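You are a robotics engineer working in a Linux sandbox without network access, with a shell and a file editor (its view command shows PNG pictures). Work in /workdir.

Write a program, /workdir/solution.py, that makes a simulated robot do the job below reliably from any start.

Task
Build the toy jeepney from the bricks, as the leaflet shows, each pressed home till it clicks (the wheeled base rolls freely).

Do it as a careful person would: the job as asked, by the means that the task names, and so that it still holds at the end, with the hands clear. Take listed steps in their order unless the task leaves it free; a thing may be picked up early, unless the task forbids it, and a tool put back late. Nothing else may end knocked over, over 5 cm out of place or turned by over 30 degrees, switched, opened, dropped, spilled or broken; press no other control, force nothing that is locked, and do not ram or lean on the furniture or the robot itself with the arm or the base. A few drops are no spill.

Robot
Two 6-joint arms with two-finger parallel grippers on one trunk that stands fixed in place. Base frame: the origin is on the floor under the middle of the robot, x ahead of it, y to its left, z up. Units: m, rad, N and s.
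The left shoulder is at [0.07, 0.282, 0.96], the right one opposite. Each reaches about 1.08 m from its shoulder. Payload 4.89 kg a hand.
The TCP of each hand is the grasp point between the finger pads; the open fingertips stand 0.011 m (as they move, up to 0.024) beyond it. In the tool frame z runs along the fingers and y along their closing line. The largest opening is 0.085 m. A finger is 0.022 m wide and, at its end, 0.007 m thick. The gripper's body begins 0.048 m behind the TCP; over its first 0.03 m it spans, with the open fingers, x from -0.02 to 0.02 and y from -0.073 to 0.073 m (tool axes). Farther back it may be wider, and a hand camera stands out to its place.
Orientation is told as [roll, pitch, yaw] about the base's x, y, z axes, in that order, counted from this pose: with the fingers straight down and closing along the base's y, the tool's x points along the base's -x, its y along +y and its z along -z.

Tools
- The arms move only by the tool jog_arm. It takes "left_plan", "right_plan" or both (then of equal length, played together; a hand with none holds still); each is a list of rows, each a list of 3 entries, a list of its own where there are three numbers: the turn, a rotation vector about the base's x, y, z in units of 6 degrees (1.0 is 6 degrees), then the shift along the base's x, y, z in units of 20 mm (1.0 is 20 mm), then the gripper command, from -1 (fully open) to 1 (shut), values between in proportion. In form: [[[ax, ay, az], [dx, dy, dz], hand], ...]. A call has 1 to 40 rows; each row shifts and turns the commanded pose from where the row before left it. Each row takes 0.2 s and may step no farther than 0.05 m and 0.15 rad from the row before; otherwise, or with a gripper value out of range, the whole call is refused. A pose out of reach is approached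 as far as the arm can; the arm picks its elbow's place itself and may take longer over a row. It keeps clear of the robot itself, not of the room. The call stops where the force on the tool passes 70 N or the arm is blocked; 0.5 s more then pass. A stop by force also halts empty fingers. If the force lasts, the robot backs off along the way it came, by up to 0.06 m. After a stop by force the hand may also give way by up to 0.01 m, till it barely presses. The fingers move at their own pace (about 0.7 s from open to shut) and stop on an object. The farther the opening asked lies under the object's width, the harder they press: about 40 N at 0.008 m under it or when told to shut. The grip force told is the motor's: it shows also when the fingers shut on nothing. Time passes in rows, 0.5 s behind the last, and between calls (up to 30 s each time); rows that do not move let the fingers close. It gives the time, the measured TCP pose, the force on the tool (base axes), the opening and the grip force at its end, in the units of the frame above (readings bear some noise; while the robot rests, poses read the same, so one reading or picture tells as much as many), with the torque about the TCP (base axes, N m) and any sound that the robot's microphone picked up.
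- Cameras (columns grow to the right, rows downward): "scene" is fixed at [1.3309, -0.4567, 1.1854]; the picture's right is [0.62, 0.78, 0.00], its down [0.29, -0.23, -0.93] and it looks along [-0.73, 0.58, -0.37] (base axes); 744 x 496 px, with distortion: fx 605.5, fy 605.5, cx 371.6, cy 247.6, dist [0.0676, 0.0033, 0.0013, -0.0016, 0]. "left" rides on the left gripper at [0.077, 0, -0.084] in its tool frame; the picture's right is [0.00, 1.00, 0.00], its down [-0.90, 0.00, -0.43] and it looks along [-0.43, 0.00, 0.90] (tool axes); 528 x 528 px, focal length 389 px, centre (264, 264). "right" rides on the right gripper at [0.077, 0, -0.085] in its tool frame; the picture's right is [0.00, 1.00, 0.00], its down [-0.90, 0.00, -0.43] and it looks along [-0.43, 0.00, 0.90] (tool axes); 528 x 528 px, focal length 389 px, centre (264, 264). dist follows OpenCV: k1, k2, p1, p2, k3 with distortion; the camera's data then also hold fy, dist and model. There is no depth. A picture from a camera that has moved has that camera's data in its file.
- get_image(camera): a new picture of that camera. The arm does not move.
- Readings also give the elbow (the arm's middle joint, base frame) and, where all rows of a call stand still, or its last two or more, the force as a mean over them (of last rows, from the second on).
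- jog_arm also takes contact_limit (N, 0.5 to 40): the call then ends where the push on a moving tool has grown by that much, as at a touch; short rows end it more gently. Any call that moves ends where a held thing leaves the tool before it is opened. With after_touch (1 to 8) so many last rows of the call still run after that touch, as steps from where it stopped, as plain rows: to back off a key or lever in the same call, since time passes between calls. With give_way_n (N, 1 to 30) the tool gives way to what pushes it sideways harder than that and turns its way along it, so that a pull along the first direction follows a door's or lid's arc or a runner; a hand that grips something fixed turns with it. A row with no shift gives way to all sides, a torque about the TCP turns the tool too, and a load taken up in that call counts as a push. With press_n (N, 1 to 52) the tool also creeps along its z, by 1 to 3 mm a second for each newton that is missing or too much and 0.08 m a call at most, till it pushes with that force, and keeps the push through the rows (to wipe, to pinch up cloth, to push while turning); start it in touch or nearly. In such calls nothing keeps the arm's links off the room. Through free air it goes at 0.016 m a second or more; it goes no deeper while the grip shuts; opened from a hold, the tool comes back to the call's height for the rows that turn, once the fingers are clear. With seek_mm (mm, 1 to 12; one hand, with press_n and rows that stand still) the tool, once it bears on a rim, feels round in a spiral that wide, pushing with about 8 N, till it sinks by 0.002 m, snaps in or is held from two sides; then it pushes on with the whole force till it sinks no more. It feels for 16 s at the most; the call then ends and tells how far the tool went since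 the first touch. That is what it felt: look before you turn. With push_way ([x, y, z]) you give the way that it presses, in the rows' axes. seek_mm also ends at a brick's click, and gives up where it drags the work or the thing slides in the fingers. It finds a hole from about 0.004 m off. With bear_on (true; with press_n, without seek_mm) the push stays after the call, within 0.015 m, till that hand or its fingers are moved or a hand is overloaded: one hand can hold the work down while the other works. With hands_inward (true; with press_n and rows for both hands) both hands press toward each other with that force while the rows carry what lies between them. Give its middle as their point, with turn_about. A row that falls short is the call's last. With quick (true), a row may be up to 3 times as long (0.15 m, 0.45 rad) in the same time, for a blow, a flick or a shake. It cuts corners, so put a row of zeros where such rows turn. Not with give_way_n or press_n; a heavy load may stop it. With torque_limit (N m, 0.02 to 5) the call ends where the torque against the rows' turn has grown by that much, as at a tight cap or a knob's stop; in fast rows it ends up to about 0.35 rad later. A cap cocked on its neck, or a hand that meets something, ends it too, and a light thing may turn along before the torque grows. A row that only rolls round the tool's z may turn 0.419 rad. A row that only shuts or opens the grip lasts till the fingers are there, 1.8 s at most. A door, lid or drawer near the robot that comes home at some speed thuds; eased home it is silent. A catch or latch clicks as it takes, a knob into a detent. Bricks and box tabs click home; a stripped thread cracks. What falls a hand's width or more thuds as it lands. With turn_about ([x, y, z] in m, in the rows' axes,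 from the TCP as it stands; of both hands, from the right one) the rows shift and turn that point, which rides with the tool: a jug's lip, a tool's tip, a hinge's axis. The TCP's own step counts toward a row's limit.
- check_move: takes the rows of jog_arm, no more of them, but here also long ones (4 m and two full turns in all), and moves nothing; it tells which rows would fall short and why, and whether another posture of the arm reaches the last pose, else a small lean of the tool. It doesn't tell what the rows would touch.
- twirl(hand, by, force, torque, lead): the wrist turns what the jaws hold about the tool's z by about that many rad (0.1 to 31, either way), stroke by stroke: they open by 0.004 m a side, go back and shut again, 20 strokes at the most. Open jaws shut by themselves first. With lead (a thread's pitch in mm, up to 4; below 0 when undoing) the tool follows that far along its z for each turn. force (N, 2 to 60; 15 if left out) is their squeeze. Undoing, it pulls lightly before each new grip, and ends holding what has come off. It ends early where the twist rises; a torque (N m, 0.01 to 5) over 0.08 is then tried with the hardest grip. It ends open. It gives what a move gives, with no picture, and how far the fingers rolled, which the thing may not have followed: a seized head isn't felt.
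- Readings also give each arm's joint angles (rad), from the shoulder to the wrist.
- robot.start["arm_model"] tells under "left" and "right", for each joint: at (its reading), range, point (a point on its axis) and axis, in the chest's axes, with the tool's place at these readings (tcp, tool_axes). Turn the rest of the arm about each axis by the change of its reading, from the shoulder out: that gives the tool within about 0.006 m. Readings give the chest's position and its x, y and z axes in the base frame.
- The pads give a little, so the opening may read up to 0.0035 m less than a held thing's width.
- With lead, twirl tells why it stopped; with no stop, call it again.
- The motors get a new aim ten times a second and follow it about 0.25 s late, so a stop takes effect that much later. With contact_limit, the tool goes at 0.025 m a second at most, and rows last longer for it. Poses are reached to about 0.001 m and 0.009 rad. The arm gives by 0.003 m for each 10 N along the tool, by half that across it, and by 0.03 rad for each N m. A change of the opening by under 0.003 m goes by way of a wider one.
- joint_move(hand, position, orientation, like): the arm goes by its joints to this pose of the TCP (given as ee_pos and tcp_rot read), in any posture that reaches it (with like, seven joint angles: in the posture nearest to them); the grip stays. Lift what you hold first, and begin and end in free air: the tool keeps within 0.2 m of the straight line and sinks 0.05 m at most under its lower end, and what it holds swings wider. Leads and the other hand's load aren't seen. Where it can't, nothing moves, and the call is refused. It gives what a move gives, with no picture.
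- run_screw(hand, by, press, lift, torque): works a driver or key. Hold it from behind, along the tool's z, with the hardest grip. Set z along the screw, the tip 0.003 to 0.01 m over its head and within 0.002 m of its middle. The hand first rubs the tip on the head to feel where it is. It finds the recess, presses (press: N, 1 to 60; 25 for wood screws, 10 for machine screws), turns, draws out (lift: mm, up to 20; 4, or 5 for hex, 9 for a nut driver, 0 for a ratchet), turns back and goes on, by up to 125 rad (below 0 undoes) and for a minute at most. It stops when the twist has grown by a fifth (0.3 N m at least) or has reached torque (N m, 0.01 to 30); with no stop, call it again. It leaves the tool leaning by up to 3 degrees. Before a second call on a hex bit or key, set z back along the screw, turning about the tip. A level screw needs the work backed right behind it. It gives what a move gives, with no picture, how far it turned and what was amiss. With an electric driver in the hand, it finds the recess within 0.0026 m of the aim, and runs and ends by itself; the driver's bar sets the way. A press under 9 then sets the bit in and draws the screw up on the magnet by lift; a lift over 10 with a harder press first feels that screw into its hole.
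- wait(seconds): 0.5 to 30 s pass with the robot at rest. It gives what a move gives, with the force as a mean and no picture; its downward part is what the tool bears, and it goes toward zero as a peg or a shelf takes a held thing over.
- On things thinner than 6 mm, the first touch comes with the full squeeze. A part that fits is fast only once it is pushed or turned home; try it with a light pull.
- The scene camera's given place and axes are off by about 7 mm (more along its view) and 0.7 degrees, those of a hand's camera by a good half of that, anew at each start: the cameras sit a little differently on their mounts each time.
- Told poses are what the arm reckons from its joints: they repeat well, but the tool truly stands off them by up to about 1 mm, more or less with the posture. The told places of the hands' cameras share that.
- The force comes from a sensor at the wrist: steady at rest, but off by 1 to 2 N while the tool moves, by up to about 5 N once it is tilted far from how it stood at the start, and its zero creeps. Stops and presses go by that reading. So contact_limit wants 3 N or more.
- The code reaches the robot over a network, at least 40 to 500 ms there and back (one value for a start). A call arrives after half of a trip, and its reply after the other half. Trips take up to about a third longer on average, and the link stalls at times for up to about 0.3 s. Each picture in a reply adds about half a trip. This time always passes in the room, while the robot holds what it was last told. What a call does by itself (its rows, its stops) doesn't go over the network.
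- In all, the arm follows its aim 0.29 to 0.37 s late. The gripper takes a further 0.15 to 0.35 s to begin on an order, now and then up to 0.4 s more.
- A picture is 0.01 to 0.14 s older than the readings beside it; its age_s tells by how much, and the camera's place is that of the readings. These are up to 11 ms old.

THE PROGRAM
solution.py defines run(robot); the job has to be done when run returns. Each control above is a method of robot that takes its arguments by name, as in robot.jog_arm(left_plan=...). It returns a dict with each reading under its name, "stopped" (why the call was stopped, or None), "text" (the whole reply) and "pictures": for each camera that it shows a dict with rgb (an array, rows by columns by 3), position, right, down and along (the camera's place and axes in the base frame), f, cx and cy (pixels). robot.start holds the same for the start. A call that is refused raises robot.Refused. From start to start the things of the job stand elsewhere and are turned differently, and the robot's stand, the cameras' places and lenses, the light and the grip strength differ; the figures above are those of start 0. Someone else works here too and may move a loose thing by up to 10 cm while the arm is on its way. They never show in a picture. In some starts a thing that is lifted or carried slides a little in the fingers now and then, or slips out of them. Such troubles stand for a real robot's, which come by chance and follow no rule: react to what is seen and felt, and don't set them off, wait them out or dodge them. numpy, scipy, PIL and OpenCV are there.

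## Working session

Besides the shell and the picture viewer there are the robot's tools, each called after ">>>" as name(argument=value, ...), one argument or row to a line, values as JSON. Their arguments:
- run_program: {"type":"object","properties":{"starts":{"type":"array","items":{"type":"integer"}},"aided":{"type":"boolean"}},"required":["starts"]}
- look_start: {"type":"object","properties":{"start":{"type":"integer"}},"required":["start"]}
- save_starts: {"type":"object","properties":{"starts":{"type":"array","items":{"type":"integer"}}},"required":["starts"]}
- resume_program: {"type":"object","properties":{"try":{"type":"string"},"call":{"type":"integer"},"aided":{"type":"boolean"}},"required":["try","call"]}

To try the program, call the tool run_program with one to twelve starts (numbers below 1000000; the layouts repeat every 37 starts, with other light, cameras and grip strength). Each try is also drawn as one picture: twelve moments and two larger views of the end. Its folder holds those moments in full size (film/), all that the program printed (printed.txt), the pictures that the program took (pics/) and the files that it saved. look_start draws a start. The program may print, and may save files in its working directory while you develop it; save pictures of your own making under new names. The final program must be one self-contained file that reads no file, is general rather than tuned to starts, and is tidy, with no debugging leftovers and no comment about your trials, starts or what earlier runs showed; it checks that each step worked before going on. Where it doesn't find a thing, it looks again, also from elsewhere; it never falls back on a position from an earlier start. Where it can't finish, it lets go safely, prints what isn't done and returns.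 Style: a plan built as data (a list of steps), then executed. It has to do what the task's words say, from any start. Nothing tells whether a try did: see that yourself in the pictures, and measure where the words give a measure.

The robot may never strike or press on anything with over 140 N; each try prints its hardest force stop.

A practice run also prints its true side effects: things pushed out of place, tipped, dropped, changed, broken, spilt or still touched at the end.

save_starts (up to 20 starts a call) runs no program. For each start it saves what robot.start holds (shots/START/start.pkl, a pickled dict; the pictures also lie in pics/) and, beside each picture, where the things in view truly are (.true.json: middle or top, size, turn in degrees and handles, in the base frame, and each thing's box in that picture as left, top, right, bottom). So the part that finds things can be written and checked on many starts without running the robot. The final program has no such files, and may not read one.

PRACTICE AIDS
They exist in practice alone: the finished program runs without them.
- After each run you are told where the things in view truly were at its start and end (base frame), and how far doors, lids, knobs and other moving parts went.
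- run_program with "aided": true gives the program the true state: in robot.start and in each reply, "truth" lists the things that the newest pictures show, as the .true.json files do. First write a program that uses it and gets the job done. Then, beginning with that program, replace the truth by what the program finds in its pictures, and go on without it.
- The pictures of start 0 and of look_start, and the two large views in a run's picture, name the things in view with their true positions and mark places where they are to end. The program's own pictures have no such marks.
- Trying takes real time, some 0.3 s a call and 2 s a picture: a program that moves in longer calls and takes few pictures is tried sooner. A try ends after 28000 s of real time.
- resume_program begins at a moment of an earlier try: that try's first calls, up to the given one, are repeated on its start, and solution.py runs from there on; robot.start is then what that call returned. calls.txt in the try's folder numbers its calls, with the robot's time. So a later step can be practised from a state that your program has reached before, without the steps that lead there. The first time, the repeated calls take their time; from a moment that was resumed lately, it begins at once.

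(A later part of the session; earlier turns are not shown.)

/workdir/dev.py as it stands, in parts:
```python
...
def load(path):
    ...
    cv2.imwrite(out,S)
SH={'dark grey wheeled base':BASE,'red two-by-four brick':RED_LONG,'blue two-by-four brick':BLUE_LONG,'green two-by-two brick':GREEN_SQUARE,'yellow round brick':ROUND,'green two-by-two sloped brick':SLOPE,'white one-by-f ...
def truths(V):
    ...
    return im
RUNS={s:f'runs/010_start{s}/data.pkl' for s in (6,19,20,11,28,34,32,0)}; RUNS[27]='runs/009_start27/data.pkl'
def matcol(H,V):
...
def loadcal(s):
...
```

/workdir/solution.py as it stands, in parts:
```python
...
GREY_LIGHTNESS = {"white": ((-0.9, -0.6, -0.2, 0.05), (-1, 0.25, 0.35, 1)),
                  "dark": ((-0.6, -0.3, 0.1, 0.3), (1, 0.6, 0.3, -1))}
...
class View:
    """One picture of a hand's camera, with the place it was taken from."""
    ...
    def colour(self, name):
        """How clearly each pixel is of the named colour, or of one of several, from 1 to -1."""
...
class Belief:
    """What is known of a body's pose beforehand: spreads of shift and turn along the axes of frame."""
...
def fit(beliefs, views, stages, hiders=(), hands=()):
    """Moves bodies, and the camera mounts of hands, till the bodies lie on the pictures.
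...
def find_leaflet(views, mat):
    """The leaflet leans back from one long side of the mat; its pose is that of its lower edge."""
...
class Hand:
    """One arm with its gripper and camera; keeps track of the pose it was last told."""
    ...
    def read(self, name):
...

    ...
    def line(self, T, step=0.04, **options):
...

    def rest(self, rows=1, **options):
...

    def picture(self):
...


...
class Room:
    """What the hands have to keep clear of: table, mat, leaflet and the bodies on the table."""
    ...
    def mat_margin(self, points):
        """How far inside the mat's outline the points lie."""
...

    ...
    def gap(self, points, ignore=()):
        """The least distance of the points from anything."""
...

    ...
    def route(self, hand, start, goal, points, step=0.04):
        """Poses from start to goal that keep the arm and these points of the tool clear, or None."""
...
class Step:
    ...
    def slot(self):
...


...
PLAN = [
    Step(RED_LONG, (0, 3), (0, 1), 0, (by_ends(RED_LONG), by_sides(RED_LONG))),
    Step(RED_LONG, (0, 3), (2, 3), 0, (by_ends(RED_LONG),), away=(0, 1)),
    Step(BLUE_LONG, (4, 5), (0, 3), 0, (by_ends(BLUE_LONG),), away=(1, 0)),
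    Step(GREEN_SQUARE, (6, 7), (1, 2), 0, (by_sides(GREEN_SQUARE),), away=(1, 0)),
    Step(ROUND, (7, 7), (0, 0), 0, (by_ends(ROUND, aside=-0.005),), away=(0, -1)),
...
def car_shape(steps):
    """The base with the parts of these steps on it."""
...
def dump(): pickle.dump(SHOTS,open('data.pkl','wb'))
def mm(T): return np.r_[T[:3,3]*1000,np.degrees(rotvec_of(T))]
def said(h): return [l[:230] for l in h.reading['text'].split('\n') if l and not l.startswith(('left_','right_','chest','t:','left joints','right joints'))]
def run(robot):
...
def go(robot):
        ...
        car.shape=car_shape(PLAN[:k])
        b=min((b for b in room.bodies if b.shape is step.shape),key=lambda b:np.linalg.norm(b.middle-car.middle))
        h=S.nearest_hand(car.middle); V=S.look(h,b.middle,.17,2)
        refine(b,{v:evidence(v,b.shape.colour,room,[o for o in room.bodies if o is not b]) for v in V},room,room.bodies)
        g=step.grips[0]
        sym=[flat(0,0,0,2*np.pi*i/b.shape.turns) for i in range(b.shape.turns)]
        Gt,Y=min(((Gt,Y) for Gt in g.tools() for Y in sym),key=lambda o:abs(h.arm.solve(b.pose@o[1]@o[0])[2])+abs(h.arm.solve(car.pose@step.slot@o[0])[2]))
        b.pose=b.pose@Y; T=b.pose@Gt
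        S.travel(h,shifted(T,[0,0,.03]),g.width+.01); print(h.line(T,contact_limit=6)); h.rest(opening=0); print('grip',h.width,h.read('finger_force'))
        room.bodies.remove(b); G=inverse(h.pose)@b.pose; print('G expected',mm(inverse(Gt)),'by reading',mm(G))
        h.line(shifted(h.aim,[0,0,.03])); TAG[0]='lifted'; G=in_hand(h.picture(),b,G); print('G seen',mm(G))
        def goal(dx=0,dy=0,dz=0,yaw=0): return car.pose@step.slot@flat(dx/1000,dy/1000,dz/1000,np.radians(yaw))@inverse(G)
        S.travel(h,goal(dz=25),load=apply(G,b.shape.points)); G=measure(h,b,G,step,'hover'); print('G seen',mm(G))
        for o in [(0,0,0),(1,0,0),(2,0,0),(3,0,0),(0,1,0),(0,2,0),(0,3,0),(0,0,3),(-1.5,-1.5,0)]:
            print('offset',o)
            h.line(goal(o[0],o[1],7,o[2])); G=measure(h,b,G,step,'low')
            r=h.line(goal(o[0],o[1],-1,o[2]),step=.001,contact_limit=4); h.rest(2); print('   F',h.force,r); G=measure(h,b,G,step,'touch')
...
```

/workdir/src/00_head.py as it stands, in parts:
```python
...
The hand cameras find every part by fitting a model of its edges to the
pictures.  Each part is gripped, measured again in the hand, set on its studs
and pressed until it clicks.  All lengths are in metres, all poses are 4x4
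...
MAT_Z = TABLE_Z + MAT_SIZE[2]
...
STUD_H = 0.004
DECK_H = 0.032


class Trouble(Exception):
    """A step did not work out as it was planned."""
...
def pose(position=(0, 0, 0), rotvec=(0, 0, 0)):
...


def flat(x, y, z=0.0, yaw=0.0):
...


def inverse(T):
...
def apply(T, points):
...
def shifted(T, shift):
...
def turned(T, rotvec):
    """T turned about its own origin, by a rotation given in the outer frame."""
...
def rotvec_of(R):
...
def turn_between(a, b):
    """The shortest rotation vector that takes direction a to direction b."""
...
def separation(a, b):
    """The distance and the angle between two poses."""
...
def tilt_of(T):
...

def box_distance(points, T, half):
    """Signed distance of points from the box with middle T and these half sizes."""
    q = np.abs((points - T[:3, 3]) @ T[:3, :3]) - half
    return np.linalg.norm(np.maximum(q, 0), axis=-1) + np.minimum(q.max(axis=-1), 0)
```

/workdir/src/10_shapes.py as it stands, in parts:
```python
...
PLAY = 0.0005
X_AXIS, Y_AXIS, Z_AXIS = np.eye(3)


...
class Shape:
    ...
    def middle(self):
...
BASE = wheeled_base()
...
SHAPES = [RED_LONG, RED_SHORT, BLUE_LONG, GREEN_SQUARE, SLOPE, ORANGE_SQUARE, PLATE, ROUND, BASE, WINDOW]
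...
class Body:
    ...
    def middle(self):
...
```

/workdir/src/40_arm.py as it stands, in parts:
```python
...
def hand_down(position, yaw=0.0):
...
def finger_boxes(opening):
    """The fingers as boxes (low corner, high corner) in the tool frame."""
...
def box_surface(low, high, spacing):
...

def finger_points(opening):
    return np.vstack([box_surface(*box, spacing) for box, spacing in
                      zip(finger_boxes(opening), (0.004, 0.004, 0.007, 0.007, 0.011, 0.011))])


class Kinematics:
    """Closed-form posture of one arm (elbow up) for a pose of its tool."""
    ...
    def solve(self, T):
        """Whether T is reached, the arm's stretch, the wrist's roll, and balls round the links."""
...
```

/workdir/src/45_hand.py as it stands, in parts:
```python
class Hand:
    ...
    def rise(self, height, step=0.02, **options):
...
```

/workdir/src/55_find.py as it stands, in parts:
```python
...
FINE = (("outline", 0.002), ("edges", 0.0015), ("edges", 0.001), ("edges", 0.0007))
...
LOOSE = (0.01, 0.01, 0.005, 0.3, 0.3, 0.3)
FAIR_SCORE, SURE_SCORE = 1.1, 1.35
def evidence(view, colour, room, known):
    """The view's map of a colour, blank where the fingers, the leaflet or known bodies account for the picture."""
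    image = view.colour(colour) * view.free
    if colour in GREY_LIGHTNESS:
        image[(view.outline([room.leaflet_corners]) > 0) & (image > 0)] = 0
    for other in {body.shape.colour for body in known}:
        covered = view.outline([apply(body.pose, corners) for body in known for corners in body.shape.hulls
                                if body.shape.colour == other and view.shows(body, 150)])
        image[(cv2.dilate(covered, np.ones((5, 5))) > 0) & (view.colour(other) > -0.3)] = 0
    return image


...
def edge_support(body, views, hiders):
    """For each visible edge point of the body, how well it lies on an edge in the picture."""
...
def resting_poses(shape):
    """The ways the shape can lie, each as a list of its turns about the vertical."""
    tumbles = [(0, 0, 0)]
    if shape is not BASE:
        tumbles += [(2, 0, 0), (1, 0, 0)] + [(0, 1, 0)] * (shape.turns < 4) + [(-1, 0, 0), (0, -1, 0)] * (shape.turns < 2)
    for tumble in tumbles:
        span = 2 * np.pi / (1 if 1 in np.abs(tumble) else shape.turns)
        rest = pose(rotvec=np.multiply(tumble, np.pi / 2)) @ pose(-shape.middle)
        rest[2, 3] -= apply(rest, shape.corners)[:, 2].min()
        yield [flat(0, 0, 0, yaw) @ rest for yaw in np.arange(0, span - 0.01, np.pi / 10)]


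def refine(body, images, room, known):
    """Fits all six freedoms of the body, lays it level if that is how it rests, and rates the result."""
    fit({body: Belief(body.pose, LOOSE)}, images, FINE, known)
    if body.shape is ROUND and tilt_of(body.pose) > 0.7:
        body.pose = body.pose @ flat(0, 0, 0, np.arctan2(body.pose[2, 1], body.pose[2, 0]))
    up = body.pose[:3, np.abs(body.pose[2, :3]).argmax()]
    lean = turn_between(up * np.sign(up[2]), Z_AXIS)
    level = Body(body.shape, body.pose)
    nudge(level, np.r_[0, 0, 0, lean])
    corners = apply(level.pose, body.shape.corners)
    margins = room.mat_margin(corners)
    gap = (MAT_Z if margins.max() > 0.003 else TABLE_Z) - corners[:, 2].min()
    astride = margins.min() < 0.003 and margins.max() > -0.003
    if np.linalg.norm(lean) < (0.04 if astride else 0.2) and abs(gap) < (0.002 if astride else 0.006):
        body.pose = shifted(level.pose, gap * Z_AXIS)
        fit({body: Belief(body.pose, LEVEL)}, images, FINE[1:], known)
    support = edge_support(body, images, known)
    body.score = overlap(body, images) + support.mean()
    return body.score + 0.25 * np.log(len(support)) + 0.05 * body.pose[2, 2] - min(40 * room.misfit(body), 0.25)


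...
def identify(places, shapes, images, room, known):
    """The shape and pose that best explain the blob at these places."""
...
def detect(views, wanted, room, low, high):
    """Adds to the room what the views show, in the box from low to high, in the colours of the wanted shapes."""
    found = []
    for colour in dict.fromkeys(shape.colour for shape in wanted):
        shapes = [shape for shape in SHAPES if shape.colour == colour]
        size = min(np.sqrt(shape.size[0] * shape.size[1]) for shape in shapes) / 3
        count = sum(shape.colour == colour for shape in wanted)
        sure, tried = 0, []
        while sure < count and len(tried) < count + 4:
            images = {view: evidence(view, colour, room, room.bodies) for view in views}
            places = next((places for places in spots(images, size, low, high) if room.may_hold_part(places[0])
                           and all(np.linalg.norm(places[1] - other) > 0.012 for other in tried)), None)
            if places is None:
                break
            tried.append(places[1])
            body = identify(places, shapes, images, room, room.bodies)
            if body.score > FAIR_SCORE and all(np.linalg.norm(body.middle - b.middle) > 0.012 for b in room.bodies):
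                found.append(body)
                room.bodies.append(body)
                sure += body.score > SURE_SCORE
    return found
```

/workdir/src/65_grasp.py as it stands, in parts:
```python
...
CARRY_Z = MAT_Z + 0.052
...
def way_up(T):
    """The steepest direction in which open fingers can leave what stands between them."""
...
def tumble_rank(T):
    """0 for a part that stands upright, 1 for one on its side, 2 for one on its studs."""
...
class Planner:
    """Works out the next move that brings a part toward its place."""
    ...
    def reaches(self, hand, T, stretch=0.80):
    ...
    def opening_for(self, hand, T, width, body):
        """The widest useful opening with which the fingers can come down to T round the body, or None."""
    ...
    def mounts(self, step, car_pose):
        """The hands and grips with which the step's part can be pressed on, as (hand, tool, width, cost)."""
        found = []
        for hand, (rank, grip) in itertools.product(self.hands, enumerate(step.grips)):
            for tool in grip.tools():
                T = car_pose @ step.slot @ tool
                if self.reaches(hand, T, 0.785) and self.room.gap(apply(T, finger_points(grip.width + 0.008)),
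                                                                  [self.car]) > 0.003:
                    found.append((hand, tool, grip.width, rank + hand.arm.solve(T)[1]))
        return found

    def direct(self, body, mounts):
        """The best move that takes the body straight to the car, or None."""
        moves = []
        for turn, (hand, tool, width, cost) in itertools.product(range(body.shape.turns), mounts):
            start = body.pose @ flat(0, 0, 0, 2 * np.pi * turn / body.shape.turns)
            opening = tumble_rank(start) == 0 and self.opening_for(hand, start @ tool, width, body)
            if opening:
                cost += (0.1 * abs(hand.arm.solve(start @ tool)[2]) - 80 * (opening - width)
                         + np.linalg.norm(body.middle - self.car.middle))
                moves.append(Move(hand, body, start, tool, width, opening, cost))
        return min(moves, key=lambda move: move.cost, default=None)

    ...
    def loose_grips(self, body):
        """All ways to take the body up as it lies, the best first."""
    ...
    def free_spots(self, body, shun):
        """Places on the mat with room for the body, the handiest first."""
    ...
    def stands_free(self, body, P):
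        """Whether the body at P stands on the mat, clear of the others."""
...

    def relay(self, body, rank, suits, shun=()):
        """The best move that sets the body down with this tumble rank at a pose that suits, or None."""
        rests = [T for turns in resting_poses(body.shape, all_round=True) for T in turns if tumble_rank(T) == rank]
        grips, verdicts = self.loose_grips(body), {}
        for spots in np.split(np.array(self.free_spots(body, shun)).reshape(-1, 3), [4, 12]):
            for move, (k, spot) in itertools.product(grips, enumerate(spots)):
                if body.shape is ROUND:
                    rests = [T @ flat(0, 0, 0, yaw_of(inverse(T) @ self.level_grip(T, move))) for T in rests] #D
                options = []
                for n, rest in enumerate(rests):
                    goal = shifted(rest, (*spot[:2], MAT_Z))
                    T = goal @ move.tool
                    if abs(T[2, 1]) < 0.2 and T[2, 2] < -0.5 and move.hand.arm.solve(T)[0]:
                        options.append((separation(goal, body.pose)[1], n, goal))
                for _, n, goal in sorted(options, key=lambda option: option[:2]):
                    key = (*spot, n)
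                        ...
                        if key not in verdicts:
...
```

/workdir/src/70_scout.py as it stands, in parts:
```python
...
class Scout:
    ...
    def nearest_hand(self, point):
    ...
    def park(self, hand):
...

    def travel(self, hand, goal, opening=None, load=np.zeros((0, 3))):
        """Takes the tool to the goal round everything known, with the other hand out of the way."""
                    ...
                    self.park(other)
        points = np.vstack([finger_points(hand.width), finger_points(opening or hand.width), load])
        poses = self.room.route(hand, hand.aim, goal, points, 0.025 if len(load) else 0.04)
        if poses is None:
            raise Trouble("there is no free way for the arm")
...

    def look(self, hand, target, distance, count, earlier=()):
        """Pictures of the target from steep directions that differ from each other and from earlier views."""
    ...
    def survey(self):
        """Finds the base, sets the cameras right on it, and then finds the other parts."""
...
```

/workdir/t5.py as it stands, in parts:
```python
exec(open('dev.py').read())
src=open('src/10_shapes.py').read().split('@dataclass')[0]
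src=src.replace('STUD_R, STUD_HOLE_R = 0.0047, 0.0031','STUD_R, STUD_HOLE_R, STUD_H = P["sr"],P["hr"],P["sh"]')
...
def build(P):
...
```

```bash
cd /workdir && python3 - <<'EOF'
import re
s=open('src/65_grasp.py').read()
i=s.index('    def relay(')
s=s[:i]+'''    def set_downs(self, move, rank, spot):
        """The poses of this tumble rank in which the move's grip can leave its body at the spot, least turned first."""
        shape, axis = move.body.shape, (move.start @ move.tool)[:3, 1]
        for quarters in (0, 1, -1):
            lie = levelled(turned(move.start, quarters * np.pi / 2 * axis))
            lean = (lie @ move.tool)[2, :3]
            if tumble_rank(lie) == rank and abs(lean[1]) < 0.2 and lean[2] < -0.5:
                for yaw in sorted(np.arange(-8, 8) * np.pi / 8, key=abs):
                    P = turned(lie, yaw * Z_AXIS)
                    shift = spot - apply(P, shape.middle)
                    shift[2] = MAT_Z - apply(P, shape.corners)[:, 2].min()
                    yield shifted(P, shift)

    def relay(self, body, rank, suits, shun=()):
        """The best move that sets the body down on the mat with this tumble rank at a pose that suits, or None."""
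        grips, verdicts = self.loose_grips(body), {}
        for spots in np.split(np.reshape(self.free_spots(body, shun), (-1, 3)), [3, 10]):
            for move, spot in itertools.product(grips, spots):
                for goal in self.set_downs(move, rank, spot):
                    key = tuple(goal.round(3).ravel())
                    if verdicts.get(key, True) and self.opening_for(move.hand, goal @ move.tool, move.width, body):
                        if key not in verdicts:
                            verdicts[key] = self.stands_free(body, goal) and suits(goal)
                        if verdicts[key]:
                            move.goal = goal
                            return move
        return None

    def is_handy(self, P):
        """Whether a hand can come down on this place from straight above, whichever way it is turned."""
        return any(all(self.reaches(hand, hand_down(P[:3, 3] + 0.02 * Z_AXIS, yaw), 0.76) for yaw in (-1.5, 0, 1.5))
                   for hand in self.hands)

    def clearing(self, body, point):
        """A move that takes a loose neighbour of the body away from the point, or None."""
        def distance(other):
            return min(box_distance(point, *box) for box in other.boxes)

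        near = [other for other in self.room.bodies if other not in (body, self.car) and distance(other) < 0.085]
        moves = (self.relay(other, tumble_rank(other.pose), self.is_handy, [point, self.car.middle])
                 for other in sorted(near, key=distance))
        return next((move for move in moves if move), None)

    def for_car(self, steps):
        """The move that the car needs before these steps can be built on it, or None."""
        def suits(P):
            return all(self.mounts(step, P) for step in steps)

        margins = self.room.mat_margin(apply(self.car.pose, BASE.corners))
        if (margins.min() > 0.006 or margins.max() < -0.006) and tilt_of(self.car.pose) < 0.03 and suits(self.car.pose):
            return None
        return self.relay(self.car, 0, suits) or self.clearing(self.car, self.car.middle)

    def for_part(self, body, step):
        """The next move toward having the body in the step's place, or None."""
        mounts = [(hand, tool, width, cost) for hand, tool, width, cost in self.mounts(step, self.car.pose)
                  if self.room.gap(apply(self.car.pose @ step.slot @ tool, finger_points(width + 0.008)),
                                   [self.car, body]) > 0.003]
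        if not mounts:
            return self.clearing(body, apply(self.car.pose, step.slot[:3, 3]))
        rank = tumble_rank(body.pose)
        return (self.direct(body, body.pose, mounts)
                or rank < 2 and self.relay(body, 0, lambda P: self.direct(body, P, mounts))
                or rank > 0 and self.relay(body, 1, self.is_handy, [body.middle])
                or rank > 1 and self.relay(body, 2, self.is_handy, [body.middle])
                or self.clearing(body, body.middle))


'''
s=s.replace('''                if self.reaches(hand, T, 0.785) and self.room.gap(apply(T, finger_points(grip.width + 0.008)),
                                                                  [self.car]) > 0.003:
''','''                if self.reaches(hand, T, 0.785):
''')
s=s.replace('def direct(self, body, mounts):\n        """The best move that takes the body straight to the car, or None."""','def direct(self, body, P, mounts):\n        """The best move that takes the body from P straight to the car, or None."""')
s=s.replace("start = body.pose @ flat(0, 0, 0, 2 * np.pi * turn / body.shape.turns)","start = P @ flat(0, 0, 0, 2 * np.pi * turn / body.shape.turns)")
s=s.replace('''                cost += (0.1 * abs(hand.arm.solve(start @ tool)[2]) - 80 * (opening - width)
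                         + np.linalg.norm(body.middle - self.car.middle))
''','''                cost += 0.1 * abs(hand.arm.solve(start @ tool)[2]) - 80 * (opening - width)
''')
open('src/65_grasp.py','w').write(s)

s=open('src/00_head.py').read()
s=s.replace('''def box_distance(''','''def lean_of(T):
    """The rotation vector that makes the steepest of T's axes upright."""
    up = T[:3, np.abs(T[2, :3]).argmax()]
    return turn_between(up * np.sign(up[2]), Z_AXIS)


def levelled(T):
    return turned(T, lean_of(T))


def box_distance(''')
s=s.replace("DECK_H = 0.032\n","DECK_H = 0.032\nX_AXIS, Y_AXIS, Z_AXIS = np.eye(3)\n")
open('src/00_head.py','w').write(s)
s=open('src/10_shapes.py').read()
s=s.replace("X_AXIS, Y_AXIS, Z_AXIS = np.eye(3)\n","")
open('src/10_shapes.py','w').write(s)
s=open('src/55_find.py').read()
s=s.replace('''    up = body.pose[:3, np.abs(body.pose[2, :3]).argmax()]
    lean = turn_between(up * np.sign(up[2]), Z_AXIS)
''','''    lean = lean_of(body.pose)
''')
s=s.replace("    if colour in GREY_LIGHTNESS:\n        image[","    if set(colour.split()) & set(GREY_LIGHTNESS):\n        image[")
s=s.replace("    if shape is not BASE:\n","    if BASE.colour not in shape.colour:\n")
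s=s.replace("shapes = [shape for shape in SHAPES if shape.colour == colour]","shapes = [shape for shape in dict.fromkeys(SHAPES + wanted) if shape.colour == colour]")
open('src/55_find.py','w').write(s)
s=open('src/40_arm.py').read()
s=s.replace('''def finger_points(opening):
    return np.vstack([box_surface(*box, spacing) for box, spacing in
                      zip(finger_boxes(opening), (0.004, 0.004, 0.007, 0.007, 0.011, 0.011))])
''','''@functools.lru_cache(256)
def finger_points(opening):
    return np.vstack([box_surface(*box, spacing) for box, spacing in
                      zip(finger_boxes(opening), (0.004, 0.004, 0.007, 0.007, 0.011, 0.011))])
''')
open('src/40_arm.py','w').write(s)

s=open('src/70_scout.py').read()
s=s.replace('''    def travel(self, hand, goal, opening=None, load=np.zeros((0, 3))):''','''    def travel(self, hand, goal, opening=None):''')
s=s.replace('''        points = np.vstack([finger_points(hand.width), finger_points(opening or hand.width), load])
        poses = self.room.route(hand, hand.aim, goal, points, 0.025 if len(load) else 0.04)
''','''        points = np.vstack([finger_points(hand.width), finger_points(opening or hand.width), hand.load])
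        poses = self.room.route(hand, hand.aim, goal, points, 0.025 if hand.held else 0.04)
''')
open('src/70_scout.py','w').write(s)
EOF
cat > src/80_build.py <<'EOF'
# ---------------------------------------------------------------- building

RESTING = (0.002, 0.002, 0.0003, 0.003, 0.003, 0.03)
ROLLING = (0.004, 0.004, 0.0005, 0.005, 0.005, 0.05)
HELD = (0.002, 0.0007, 0.002, 0.012, 0.05, 0.012)
TOUCH_N = 4


class Builder(Scout):
    """Carries out the moves, and checks each of them."""

    def __init__(self, robot):
        super().__init__(robot)
        self.done = []

    def support(self, body, view, hiders=()):
        return edge_support(body, [view], [*self.room.bodies, *hiders]).mean()

    def inspect(self, body):
        """Looks at the body from close by, and renews what is known of it."""
        room, hand, views = self.room, self.nearest_hand(body.middle), []
        for distance in (0.17, 0.23, 0.3):
            views += self.look(hand, body.middle, distance, max(2 - len(views), 0), views)
        room.bodies.remove(body)
        images = {view: evidence(view, body.shape.colour, room, room.bodies) for view in views}
        shapes = [shape for shape in SHAPES if shape.colour == body.shape.colour]
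        options = [body, identify([body.middle], shapes, images, room, room.bodies)]
        best = max(options, key=lambda option: refine(option, images, room, room.bodies))
        log("inspect", best.shape.name, [round(o.score, 2) for o in options], against_truth(best, views[-1])) #D
        if best.score > FAIR_SCORE:
            room.bodies.append(best)
            return best
        return None

    def pick(self, move):
        hand, body = move.hand, move.body
        body.pose = move.start
        up = way_up(body.pose @ move.tool)
        self.travel(hand, shifted(body.pose @ move.tool, 0.045 * up), move.opening)
        view = hand.picture()
        fit({body: Belief(body.pose, RESTING)}, [view], FINE[1:], self.room.bodies)
        log("  pre-grasp %.2f" % self.support(body, view), mm(inverse(move.start) @ body.pose)) #D
        T = body.pose @ move.tool
        hand.line(shifted(T, 0.035 * up))
        if hand.line(T, 0.005, contact_limit=TOUCH_N + 1) and separation(hand.pose, T)[0] > 0.002:
            raise Trouble("the fingers met something")
        hand.rest(opening=0)
        log("  width %.1f of %.1f" % (hand.width * 1000, move.width * 1000), hand.read("finger_force")) #D
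        if not -0.0045 < hand.width - move.width < 0.002:
            raise Trouble("the fingers did not close on the part")
        self.room.bodies.remove(body)
        hand.held, hand.hold = body, inverse(move.tool)
        if hand.rise(CARRY_Z - apply(body.pose, body.shape.corners)[:, 2].min()):
            raise Trouble("the part did not come up")
        self.gauge(hand, hand.picture(), FINE)

    def gauge(self, hand, view, stages=FINE[1:]):
        """Measures how the held part sits in the fingers."""
        body = hand.held
        body.pose = view.tool @ hand.hold
        fit({body: Belief(body.pose, HELD, view.tool)}, [view], stages, self.room.bodies)
        log("  gauge %d %.2f" % (view.number, self.support(body, view)), mm(inverse(hand.hold) @ inverse(view.tool) @ body.pose)) #D
        hand.hold = inverse(view.tool) @ body.pose

    def let_go(self, hand, opening):
        body = hand.held
        body.pose = hand.pose @ hand.hold
        hand.held = None
        hand.rest(opening=opening)
        hand.line(shifted(hand.aim, 0.045 * way_up(hand.aim)), 0.015)
        return body

    def set_down(self, move):
        hand = move.hand
        self.travel(hand, shifted(move.goal @ inverse(hand.hold), (CARRY_Z - MAT_Z) * Z_AXIS))
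        self.gauge(hand, hand.picture())
        T = move.goal @ inverse(hand.hold)
        hand.line(shifted(T, 0.012 * Z_AXIS), 0.02)
        hand.line(shifted(T, -0.004 * Z_AXIS), 0.002, contact_limit=TOUCH_N)
        log("  set down", mm(inverse(move.goal) @ hand.pose @ hand.hold)) #D
        self.room.bodies.append(self.let_go(hand, move.width + 0.01))

    def sight(self, hand, step):
        """Measures the held part and the car in one picture; gives the view and the part's pose on its slot."""
        view = hand.picture()
        self.gauge(hand, view)
        fit({self.car: Belief(self.car.pose, ROLLING)}, [view], FINE[1:], [hand.held, *self.room.bodies])
        offset = inverse(self.car.pose @ step.slot) @ hand.held.pose
        log("  sight %.2f" % self.support(self.car, view, [hand.held]), mm(offset), "car", against_truth(self.car, view)) #D
        return view, offset

    def mount(self, hand, step):
        def over(height, away):
            return self.car.pose @ flat(*np.multiply(away, step.away), height) @ step.slot @ inverse(hand.hold)

        high = self.car.shape.size[2] + STUD_H + 0.016 - step.slot[2, 3]
        self.travel(hand, over(high, 0.003))
        self.sight(hand, step)
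        hand.line(over(high - 0.008, 0.003))
        hand.line(over(0.007, 0.002), 0.005, contact_limit=TOUCH_N)
        view, _ = self.sight(hand, step)
        lag = inverse(view.tool) @ hand.aim
        hand.line(over(0.006, 0.0002) @ lag)
        hand.line(over(-0.001, 0.0002) @ lag, 0.001, contact_limit=TOUCH_N)
        self.sight(hand, step) #D
        hand.clicks = 0
        for force in (7, 12, 18, 26, 36, 46):
            hand.rest(6, press_n=force, push_way=[0, 0, -1], bear_on=True)
            log("  press", force, hand.force, hand.clicks) #D
            self.sight(hand, step) #D
            if hand.clicks:
                break
        hand.rest(4, press_n=force + 5, push_way=[0, 0, -1])
        log("  last", hand.force, hand.clicks) #D
        self.sight(hand, step)
        body = self.let_go(hand, hand.width + 0.005)
        view = hand.picture()
        fit({body: Belief(body.pose, LOOSE), self.car: Belief(self.car.pose, ROLLING)}, [view], FINE[1:], [body, self.car])
        log("  after %d %.2f" % (view.number, self.support(body, view)), mm(inverse(self.car.pose @ step.slot) @ body.pose), against_truth(body, view)) #D
        self.done.append(step)
        self.car.shape = car_shape(self.done)

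    def add(self, step):
        planner = Planner(self.room, self.hands, self.car)
        for _ in range(6):
            move = planner.for_car(PLAN[len(self.done):])
            if not move:
                bodies = [body for body in self.room.bodies if body.shape is step.shape]
                body = self.inspect(min(bodies, key=lambda body: np.linalg.norm(body.middle - self.car.middle)))
                move = planner.for_part(body, step)
            log("move", move.body.shape.name, move.hand.side, "direct" if move.goal is None else mm(move.goal), "tool tilt %.0f" % np.degrees(np.pi - tilt_of(move.start @ move.tool))) #D
            self.pick(move)
            if move.goal is None:
                self.mount(move.hand, step)
                return
            self.set_down(move)


EOF
cat > src/90_run.py <<'EOF'
def run(robot):
    builder = Builder(robot)
    builder.survey()
    save_room(builder) #D
    for step in PLAN:
        log("STEP", PLAN.index(step), step.shape.name) #D
        builder.add(step)
    for hand in builder.hands:
        builder.park(hand)
EOF
cat > dev_hooks.py <<'EOF'
import pickle,time,traceback
np.set_printoptions(suppress=True,precision=1,linewidth=200)
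SHOTS=[]; TAG=['']; LOG=open('log.txt','w'); NOW=[0]
def _picture(self):
    r=self.robot.get_image(camera=self.side); p=dict(r['pictures'][self.side]); v=View(self,p)
    p['rgb']=cv2.imencode('.png',p['rgb'])[1]; v.number=len(SHOTS)
    SHOTS.append(dict(tag=TAG[0],side=self.side,pic=p,tool=self.pose,width=self.width,truth=r.get('truth'),mount=self.mount,mat_colour=self.mat_colour,told_mount=self.told_mount,
        held=self.held and self.held.shape.name,hold=self.hold,done=len(BUILDER[0].done),
        bodies=[(b.shape.name,b.pose) for b in BUILDER[0].room.bodies] if BUILDER[0].room else []))
    v.truth=r.get('truth')
    return v
Hand.picture=_picture
BUILDER=[None]; _init=Builder.__init__
def _binit(self,robot): BUILDER[0]=self; _init(self,robot)
Builder.__init__=_binit
def mm(T): return np.r_[T[:3,3]*1000,np.degrees(rotvec_of(T))].round(1)
def log(*a): print('%5.0f'%NOW[0],*a,file=LOG,flush=True)
def heard(h,options):
    NOW[0]=h.reading['t']
    L=[l[:150] for l in h.reading['text'].split('\n') if l and not l.startswith(('left_','right_','chest','t:','left joints','right joints'))]
    L=[l.replace('the force on the tool changed by as much as was asked; the commanded pose now lies on the row\'s line, as far along as the tool got'[:60],'touch')[:60] if 'changed by as much' in l else l for l in L]
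    L=[l[:l.index('touch')+5] if 'touch' in l and l.startswith('stopped in') else l for l in L]
    if L: log('    >',' | '.join(L))
def against_truth(b,view):
    T=[t for t in view.truth or [] if 'size' in t and t['name'].split()[0]==('dark' if b.shape.name in('jeepney','wheeled base') else b.shape.name.split()[0])]
    if not T: return ''
    mid=lambda t:apply(b.pose,[0,0,t['size'][2]/2])
    t=min(T,key=lambda t:np.linalg.norm(mid(t)-t['centre']))
    return 'err %s tilt %d'%(((mid(t)-t['centre'])*1000).round(1),t['tilt'])
def save_room(B):
    pickle.dump(dict(mat=B.room.mat,leaflet=B.room.leaflet,bodies=[(b.shape.name,b.pose,b.score) for b in B.room.bodies],start={k:v for k,v in B.hands[0].robot.start.items() if k!='pictures'}),open('room.pkl','wb'))
    log('survey',len(B.room.bodies),'bodies; min score %.2f'%min(b.score for b in B.room.bodies),[mm(h.mount) for h in B.hands])
_run=run
def run(robot):
    try: _run(robot)
    except Exception: log(traceback.format_exc()); print(traceback.format_exc()[-300:])
    finally:
        pickle.dump(SHOTS,open('data.pkl','wb')); print('done',len(BUILDER[0].done),'cpu %.0f'%time.process_time())
EOF
cat > build.sh <<'EOF'
#!/bin/bash
# ./build.sh dev [extra.py] | final
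cd /workdir
if [ "$1" = final ]; then cat src/*.py | grep -v ' #D$' > solution.py; else cat src/*.py dev_hooks.py $2 > solution.py; fi
python3 -c "import ast;ast.parse(open('solution.py').read())" && wc -l solution.py
EOF
chmod +x build.sh && ./build.sh dev
cat > t16.py <<'EOF'
exec(open('dev.py').read())
import types
def planner_for(s,mat,lf,bodies):
    st=pickle.load(open(f'shots/{s}/start.pkl','rb'))
    hands=[types.SimpleNamespace(side=k,arm=Kinematics(st,k)) for k in ('left','right')]
    room=Room(mat,lf); room.bodies=bodies
    car=[b for b in bodies if b.shape is BASE][0]
    return Planner(room,hands,car)
def simulate(P,verbose=True):
    room,car=P.room,P.car; done=[]; out=[]
    for step in PLAN:
        for n in range(6):
            t=time.time(); m=P.for_car(PLAN[len(done):])
            if not m:
                b=min((b for b in room.bodies if b.shape is step.shape),key=lambda b:np.linalg.norm(b.middle-car.middle)); m=P.for_part(b,step)
            t=time.time()-t
            if not m: out.append(f'FAIL[{step.shape.name} {b.middle.round(3)} tilt {np.degrees(tilt_of(b.pose)):.0f} {t:.0f}s]'); room.bodies.remove(b); break
            if m.goal is None: out.append(m.hand.side[0]+('' if m.opening-m.width>.015 else '!' if m.opening-m.width>.009 else '!!')); room.bodies.remove(m.body); break
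            out.append(f"({'CLEAR ' if m.body.shape is not step.shape else ''}{m.body.shape.name.split()[0]} {m.body.shape.name.split()[1][:10]} {m.hand.side[0]} {np.degrees(np.pi-tilt_of(m.start@m.tool)):.0f}>{np.degrees(np.pi-tilt_of(m.goal@m.tool)):.0f} {t:.0f}s)"); m.body.pose=m.goal
        else: out.append('LOOP')
        done.append(step); car.shape=car_shape(done)
    return ' '.join(out)
if __name__=='__main__':
  for s in [int(a) for a in sys.argv[1:]] or RUNS:
    H,V,B,mat=loadcal(s); lf=find_leaflet([v for v in V if v.tag=='over'],mat)[1]
    print(s,len(B),simulate(planner_for(s,mat,lf,B)),flush=True)
EOF
export OMP_NUM_THREADS=1 OPENBLAS_NUM_THREADS=1; (timeout 500 python3 t16.py 0 6 19 20 > o1.txt 2>&1 &  timeout 500 python3 t16.py 11 28 34 32 27 > o2.txt 2>&1; wait); cat o1.txt o2.txt
```

```text
1677 solution.py
0 15 l l l l l (yellow round l 35>35 0s) l l!! l r l l l l l
Traceback (most recent call last):
  File "/workdir/t16.py", line 26, in <module>
    print(s,len(B),simulate(planner_for(s,mat,lf,B)),flush=True)
                   ~~~~~~~~^^^^^^^^^^^^^^^^^^^^^^^^^
  File "/workdir/t16.py", line 15, in simulate
    b=min((b for b in room.bodies if b.shape is step.shape),key=lambda b:np.linalg.norm(b.middle-car.middle)); m=P.for_part(b,step)
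ValueError: min() iterable argument is empty
Traceback (most recent call last):
  File "/workdir/t16.py", line 26, in <module>
    print(s,len(B),simulate(planner_for(s,mat,lf,B)),flush=True)
                   ~~~~~~~~^^^^^^^^^^^^^^^^^^^^^^^^^
  File "/workdir/t16.py", line 15, in simulate
    b=min((b for b in room.bodies if b.shape is step.shape),key=lambda b:np.linalg.norm(b.middle-car.middle)); m=P.for_part(b,step)
ValueError: min() iterable argument is empty
```

>>> run_program(
  starts=[0,2,4,5],
  aided=true,
)

```text
start 0: the program ran to its end; ended at 195 s after 90 calls; force stops 0; side effects: none; picture: runs/013_start0/film.png
truly, at the start (base frame, m): dark grey wheeled base middle [0.624, 0.081, 0.747], turned 71.0 degrees; red two-by-four brick middle [0.731, 0.01, 0.741], turned 92.0 degrees; red two-by-four brick middle [0.878, 0.062, 0.741], turned -94.0 degrees; blue two-by-four brick middle [0.699, 0.265, 0.741], turned -92.0 degrees; green two-by-two brick middle [0.519, 0.217, 0.741], turned -17.0 degrees; yellow round brick middle [0.749, 0.234, 0.741], turned -106.0 degrees; yellow round brick middle [1.042, 0.145, 0.732], turned 131.0 degrees; green two-by-two sloped brick middle [0.322, 0.073, 0.732], turned 105.0 degrees; white one-by-four window frame middle [0.913, 0.185, 0.75], turned 175.0 degrees; white one-by-four window frame middle [0.397, 0.0, 0.75], turned 13.0 degrees; white one-by-four window frame middle [0.423, 0.296, 0.75], turned -179.0 degrees; yellow two-by-six building plate middle [0.489, 0.064, 0.734], turned -5.0 degrees; yellow two-by-six building plate middle [0.738, 0.16, 0.734], turned 106.0 degrees; orange two-by-two brick middle [0.583, 0.227, 0.741], turned 90.0 degrees; red one-by-two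 brick middle [0.447, 0.258, 0.741], turned 108.0 degrees; jeepney leaflet middle [0.664, 0.431, 0.853], turned 2.0 degrees
truly, at the end (base frame, m): dark grey wheeled base middle [0.624, 0.08, 0.747], turned 71.0 degrees; red two-by-four brick middle [0.629, 0.045, 0.773], turned 71.0 degrees; red two-by-four brick middle [0.854, 0.062, 0.741], turned -96.0 degrees; blue two-by-four brick middle [0.699, 0.265, 0.741], turned -92.0 degrees; green two-by-two brick middle [0.519, 0.217, 0.741], turned -17.0 degrees; yellow round brick middle [0.749, 0.234, 0.741], turned -106.0 degrees; yellow round brick middle [1.042, 0.145, 0.732], turned 131.0 degrees; green two-by-two sloped brick middle [0.322, 0.073, 0.732], turned 105.0 degrees; white one-by-four window frame middle [0.913, 0.185, 0.75], turned 175.0 degrees; white one-by-four window frame middle [0.397, 0.0, 0.75], turned 13.0 degrees; white one-by-four window frame middle [0.423, 0.296, 0.75], turned -179.0 degrees; yellow two-by-six building plate middle [0.489, 0.064, 0.734], turned -5.0 degrees; yellow two-by-six building plate middle [0.738, 0.16, 0.734], turned 106.0 degrees; red one-by-two brick middle [0.447, 0.258, 0.741], turned 108.0 degrees; toy wheel middle [0.678, 0.113, 0.743], turned to -2.7 degrees (shut 0.0, open 360.0); toy wheel middle [0.646, 0.021, 0.743], turned to -3.2 degrees (shut 0.0, open 360.0)
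truly, parts that move: toy wheel turns from 0 (shut) to 360 (open) degrees: -0 at the start, -5.3 to -0 on the way, -2.7 at the end; toy wheel turns from 0 (shut) to 360 (open) degrees: -2.7 at the start, -2.7 to -2.7 on the way, -2.7 at the end; toy wheel turns from 0 (shut) to 360 (open) degrees: -3.2 at the start, -3.2 to -3.2 on the way, -3.2 at the end
h, 0.003))
    ~~~~~~~~~~~^^^^^^^^^^^^^^^^^^^^^^^^^
  File "solution.py", line 1424, in travel
    raise Trouble(f"the arm did not arrive ({stopped})")
<run_path>.Trouble: the arm did not arrive (stopped in row 8 (left hand): the held thing left the tool; the commanded pose is now the measured one)

done 1 cpu 49

start 2: the program ran to its end; ended at 169 s after 56 calls; force stops 0; side effects: jeepney is still touched; picture: runs/013_start2/film.png
truly, at the start (base frame, m): dark grey wheeled base middle [0.708, 0.118, 0.747], turned 135.0 degrees; red two-by-four brick middle [0.73, -0.06, 0.741], turned 62.0 degrees; red two-by-four brick middle [0.845, -0.279, 0.741], turned -27.0 degrees; blue two-by-four brick middle [0.874, -0.115, 0.741], turned 97.0 degrees; green two-by-two brick middle [0.646, 0.224, 0.741], turned 97.0 degrees; yellow round brick middle [0.725, -0.158, 0.741], turned 78.0 degrees; yellow round brick middle [0.616, -0.115, 0.741], turned -71.0 degrees; green two-by-two sloped brick middle [0.568, 0.068, 0.741], turned -106.0 degrees; white one-by-four window frame middle [0.68, -0.131, 0.75], turned -154.0 degrees; white one-by-four window frame middle [0.549, 0.236, 0.75], turned 32.0 degrees; white one-by-four window frame middle [0.48, 0.097, 0.75], turned -151.0 degrees; yellow two-by-six building plate middle [0.449, 0.224, 0.725], turned -142.0 degrees; yellow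 two-by-six building plate middle [0.64, -0.001, 0.734], turned 117.0 degrees; orange two-by-two brick middle [0.622, 0.285, 0.741], turned -137.0 degrees; red one-by-two brick middle [0.579, 0.201, 0.741], turned 99.0 degrees; beige project board middle [0.718, -0.011, 0.724], turned -45.0 degrees
truly, at the end (base frame, m): dark grey wheeled base middle [0.708, 0.118, 0.747], turned 135.0 degrees; red two-by-four brick middle [0.751, 0.01, 0.741], turned 63.0 degrees; red two-by-four brick middle [0.845, -0.279, 0.741], turned -27.0 degrees; blue two-by-four brick middle [0.874, -0.115, 0.741], turned 97.0 degrees; yellow round brick middle [0.725, -0.158, 0.741], turned 78.0 degrees; yellow round brick middle [0.616, -0.115, 0.741], turned -71.0 degrees; green two-by-two sloped brick middle [0.568, 0.068, 0.741], turned -106.0 degrees; white one-by-four window frame middle [0.68, -0.131, 0.75], turned -154.0 degrees; white one-by-four window frame middle [0.549, 0.236, 0.75], turned 32.0 degrees; white one-by-four window frame middle [0.48, 0.097, 0.75], turned -151.0 degrees; yellow two-by-six building plate middle [0.449, 0.224, 0.725], turned -142.0 degrees; yellow two-by-six building plate middle [0.64, -0.001, 0.734], turned 117.0 degrees; red one-by-two brick middle [0.579, 0.201, 0.741], turned 99.0 degrees; beige project board middle [0.718, -0.011, 0.724], turned -45.0 degrees; toy wheel middle [0.714, 0.055, 0.743], turned to 0.0 degrees (shut 0.0, open 360.0); toy wheel middle [0.771, 0.111, 0.743], turned to 0.0 degrees (shut 0.0, open 360.0)
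truly, parts that move: toy wheel turns from 0 (shut) to 360 (open) degrees: 0 at the start, 0 to 0 on the way, 0 at the end; toy wheel turns from 0 (shut) to 360 (open) degrees: 0 at the start, 0 to 0 on the way, 0 at the end; toy wheel turns from 0 (shut) to 360 (open) degrees: 0 at the start, 0 to 0 on the way, 0 at the end
^
  File "solution.py", line 1637, in run
    builder.add(step)
    ~~~~~~~~~~~^^^^^^
  File "solution.py", line 1624, in add
    self.pick(move)
    ~~~~~~~~~^^^^^^
  File "solution.py", line 1538, in pick
    raise Trouble("the fingers met something")
<run_path>.Trouble: the fingers met something

done 0 cpu 54

start 4: the program ran to its end; ended at 197 s after 87 calls; force stops 0; side effects: none; picture: runs/013_start4/film.png
truly, at the start (base frame, m): dark grey wheeled base middle [0.688, 0.103, 0.747], turned 165.0 degrees; red two-by-four brick middle [1.014, -0.006, 0.732], turned 145.0 degrees; red two-by-four brick middle [0.886, 0.069, 0.741], turned 123.0 degrees; blue two-by-four brick middle [0.636, -0.037, 0.741], turned -178.0 degrees; green two-by-two brick middle [0.418, 0.115, 0.741], turned 106.0 degrees; yellow round brick middle [0.603, 0.015, 0.741], turned 138.0 degrees; yellow round brick middle [0.756, -0.078, 0.732], turned 40.0 degrees; green two-by-two sloped brick middle [0.567, 0.22, 0.741], turned 169.0 degrees; white one-by-four window frame middle [0.806, 0.108, 0.75], turned -49.0 degrees; white one-by-four window frame middle [0.717, -0.025, 0.75], turned 145.0 degrees; white one-by-four window frame middle [0.334, -0.079, 0.741], turned 173.0 degrees; yellow two-by-six building plate middle [0.684, 0.218, 0.734], turned -9.0 degrees; yellow two-by-six building plate middle [0.506, -0.018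, 0.734], turned 130.0 degrees; orange two-by-two brick middle [0.567, 0.104, 0.741], turned -66.0 degrees; red one-by-two brick middle [0.552, 0.167, 0.741], turned 94.0 degrees; jeepney leaflet middle [0.685, 0.381, 0.853], turned -2.0 degrees
truly, at the end (base frame, m): dark grey wheeled base middle [0.684, 0.104, 0.747], turned 165.0 degrees; red two-by-four brick middle [1.014, -0.006, 0.732], turned 145.0 degrees; red two-by-four brick middle [0.719, 0.111, 0.773], turned -15.0 degrees; blue two-by-four brick middle [0.636, -0.037, 0.741], turned -178.0 degrees; yellow round brick middle [0.603, 0.015, 0.741], turned 138.0 degrees; yellow round brick middle [0.756, -0.078, 0.732], turned 40.0 degrees; white one-by-four window frame middle [0.806, 0.108, 0.75], turned -49.0 degrees; white one-by-four window frame middle [0.717, -0.025, 0.75], turned 145.0 degrees; yellow two-by-six building plate middle [0.684, 0.218, 0.734], turned -9.0 degrees; yellow two-by-six building plate middle [0.506, -0.018, 0.734], turned 130.0 degrees; orange two-by-two brick middle [0.567, 0.104, 0.741], turned -66.0 degrees; toy wheel middle [0.721, 0.052, 0.743], turned to 5.6 degrees (shut 0.0, open 360.0); toy wheel middle [0.742, 0.129, 0.743], turned to 7.8 degrees (shut 0.0, open 360.0); beige project board middle [0.665, 0.1, 0.724], turned 0.0 degrees; toy wheel middle [0.626, 0.078, 0.743], turned to 15.5 degrees (shut 0.0, open 360.0); toy wheel middle [0.647, 0.155, 0.743], turned to 16.7 degrees (shut 0.0, open 360.0)
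truly, parts that move: toy wheel turns from 0 (shut) to 360 (open) degrees: -0 at the start, -56.1 to 7.8 on the way, 5.6 at the end; toy wheel turns from 0 (shut) to 360 (open) degrees: 5.6 at the start, 5.6 to 5.6 on the way, 5.6 at the end; toy wheel turns from 0 (shut) to 360 (open) degrees: 7.8 at the start, 7.8 to 7.8 on the way, 7.8 at the end; toy wheel turns from 0 (shut) to 360 (open) degrees: 15.5 at the start, 15.5 to 15.5 on the way, 15.5 at the end; toy wheel turns from 0 (shut) to 360 (open) degrees: 16.7 at the start, 16.7 to 16.7 on the way, 16.7 at the end
ile "solution.py", line 1623, in add
    log("move", move.body.shape.name, move.hand.side, "direct" if move.goal is None else mm(move.goal), "tool tilt %.0f" % np.degrees(np.pi - tilt_of(move.start @ move.tool))) #D
                ^^^^^^^^^
AttributeError: 'NoneType' object has no attribute 'body'

done 1 cpu 51

start 5: the program ran to its end; ended at 196 s after 103 calls; force stops 0; side effects: none; picture: runs/013_start5/film.png
truly, at the start (base frame, m): dark grey wheeled base middle [0.639, 0.248, 0.747], turned -16.0 degrees; red two-by-four brick middle [0.856, 0.197, 0.741], turned 165.0 degrees; red two-by-four brick middle [0.966, 0.177, 0.741], turned -70.0 degrees; blue two-by-four brick middle [0.587, 0.112, 0.741], turned -165.0 degrees; green two-by-two brick middle [0.789, 0.018, 0.741], turned -95.0 degrees; yellow round brick middle [0.683, 0.119, 0.741], turned 29.0 degrees; yellow round brick middle [1.0, -0.028, 0.732], turned 127.0 degrees; green two-by-two sloped brick middle [0.669, 0.051, 0.741], turned -104.0 degrees; white one-by-four window frame middle [0.97, 0.063, 0.75], turned -172.0 degrees; white one-by-four window frame middle [0.442, 0.009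, 0.75], turned -135.0 degrees; white one-by-four window frame middle [0.426, 0.273, 0.75], turned -101.0 degrees; yellow two-by-six building plate middle [0.501, 0.168, 0.734], turned 68.0 degrees; yellow two-by-six building plate middle [0.788, 0.265, 0.734], turned -158.0 degrees; orange two-by-two brick middle [0.802, 0.066, 0.741], turned -177.0 degrees; red one-by-two brick middle [0.381, 0.237, 0.732], turned 72.0 degrees; toy wheel middle [0.603, 0.3, 0.743], turned to -0.0 degrees (shut 0.0, open 360.0)
truly, at the end (base frame, m): dark grey wheeled base middle [0.634, 0.232, 0.747], turned -16.0 degrees; red two-by-four brick middle [0.669, 0.239, 0.773], turned 164.0 degrees; red two-by-four brick middle [0.966, 0.178, 0.741], turned -70.0 degrees; blue two-by-four brick middle [0.587, 0.112, 0.741], turned -165.0 degrees; green two-by-two brick middle [0.789, 0.018, 0.741], turned -95.0 degrees; yellow round brick middle [0.683, 0.119, 0.741], turned 29.0 degrees; yellow round brick middle [1.0, -0.028, 0.732], turned 127.0 degrees; green two-by-two sloped brick middle [0.669, 0.051, 0.741], turned -104.0 degrees; white one-by-four window frame middle [0.97, 0.063, 0.75], turned -172.0 degrees; white one-by-four window frame middle [0.442, 0.009, 0.75], turned -136.0 degrees; white one-by-four window frame middle [0.426, 0.273, 0.75], turned -101.0 degrees; yellow two-by-six building plate middle [0.501, 0.168, 0.734], turned 68.0 degrees; yellow two-by-six building plate middle [0.788, 0.265, 0.734], turned -158.0 degrees; orange two-by-two brick middle [0.802, 0.066, 0.741], turned -178.0 degrees; red one-by-two brick middle [0.381, 0.237, 0.732], turned 72.0 degrees; beige project board middle [0.715, 0.15, 0.724], turned 0.0 degrees
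truly, parts that move: toy wheel turns from 0 (shut) to 360 (open) degrees: -0 at the start, -0.6 to 19.2 on the way, 6.8 at the end
^^^
  File "solution.py", line 1637, in run
    builder.add(step)
    ~~~~~~~~~~~^^^^^^
  File "solution.py", line 1624, in add
    self.pick(move)
    ~~~~~~~~~^^^^^^
  File "solution.py", line 1546, in pick
    raise Trouble("the part did not come up")
<run_path>.Trouble: the part did not come up

done 1 cpu 43
```

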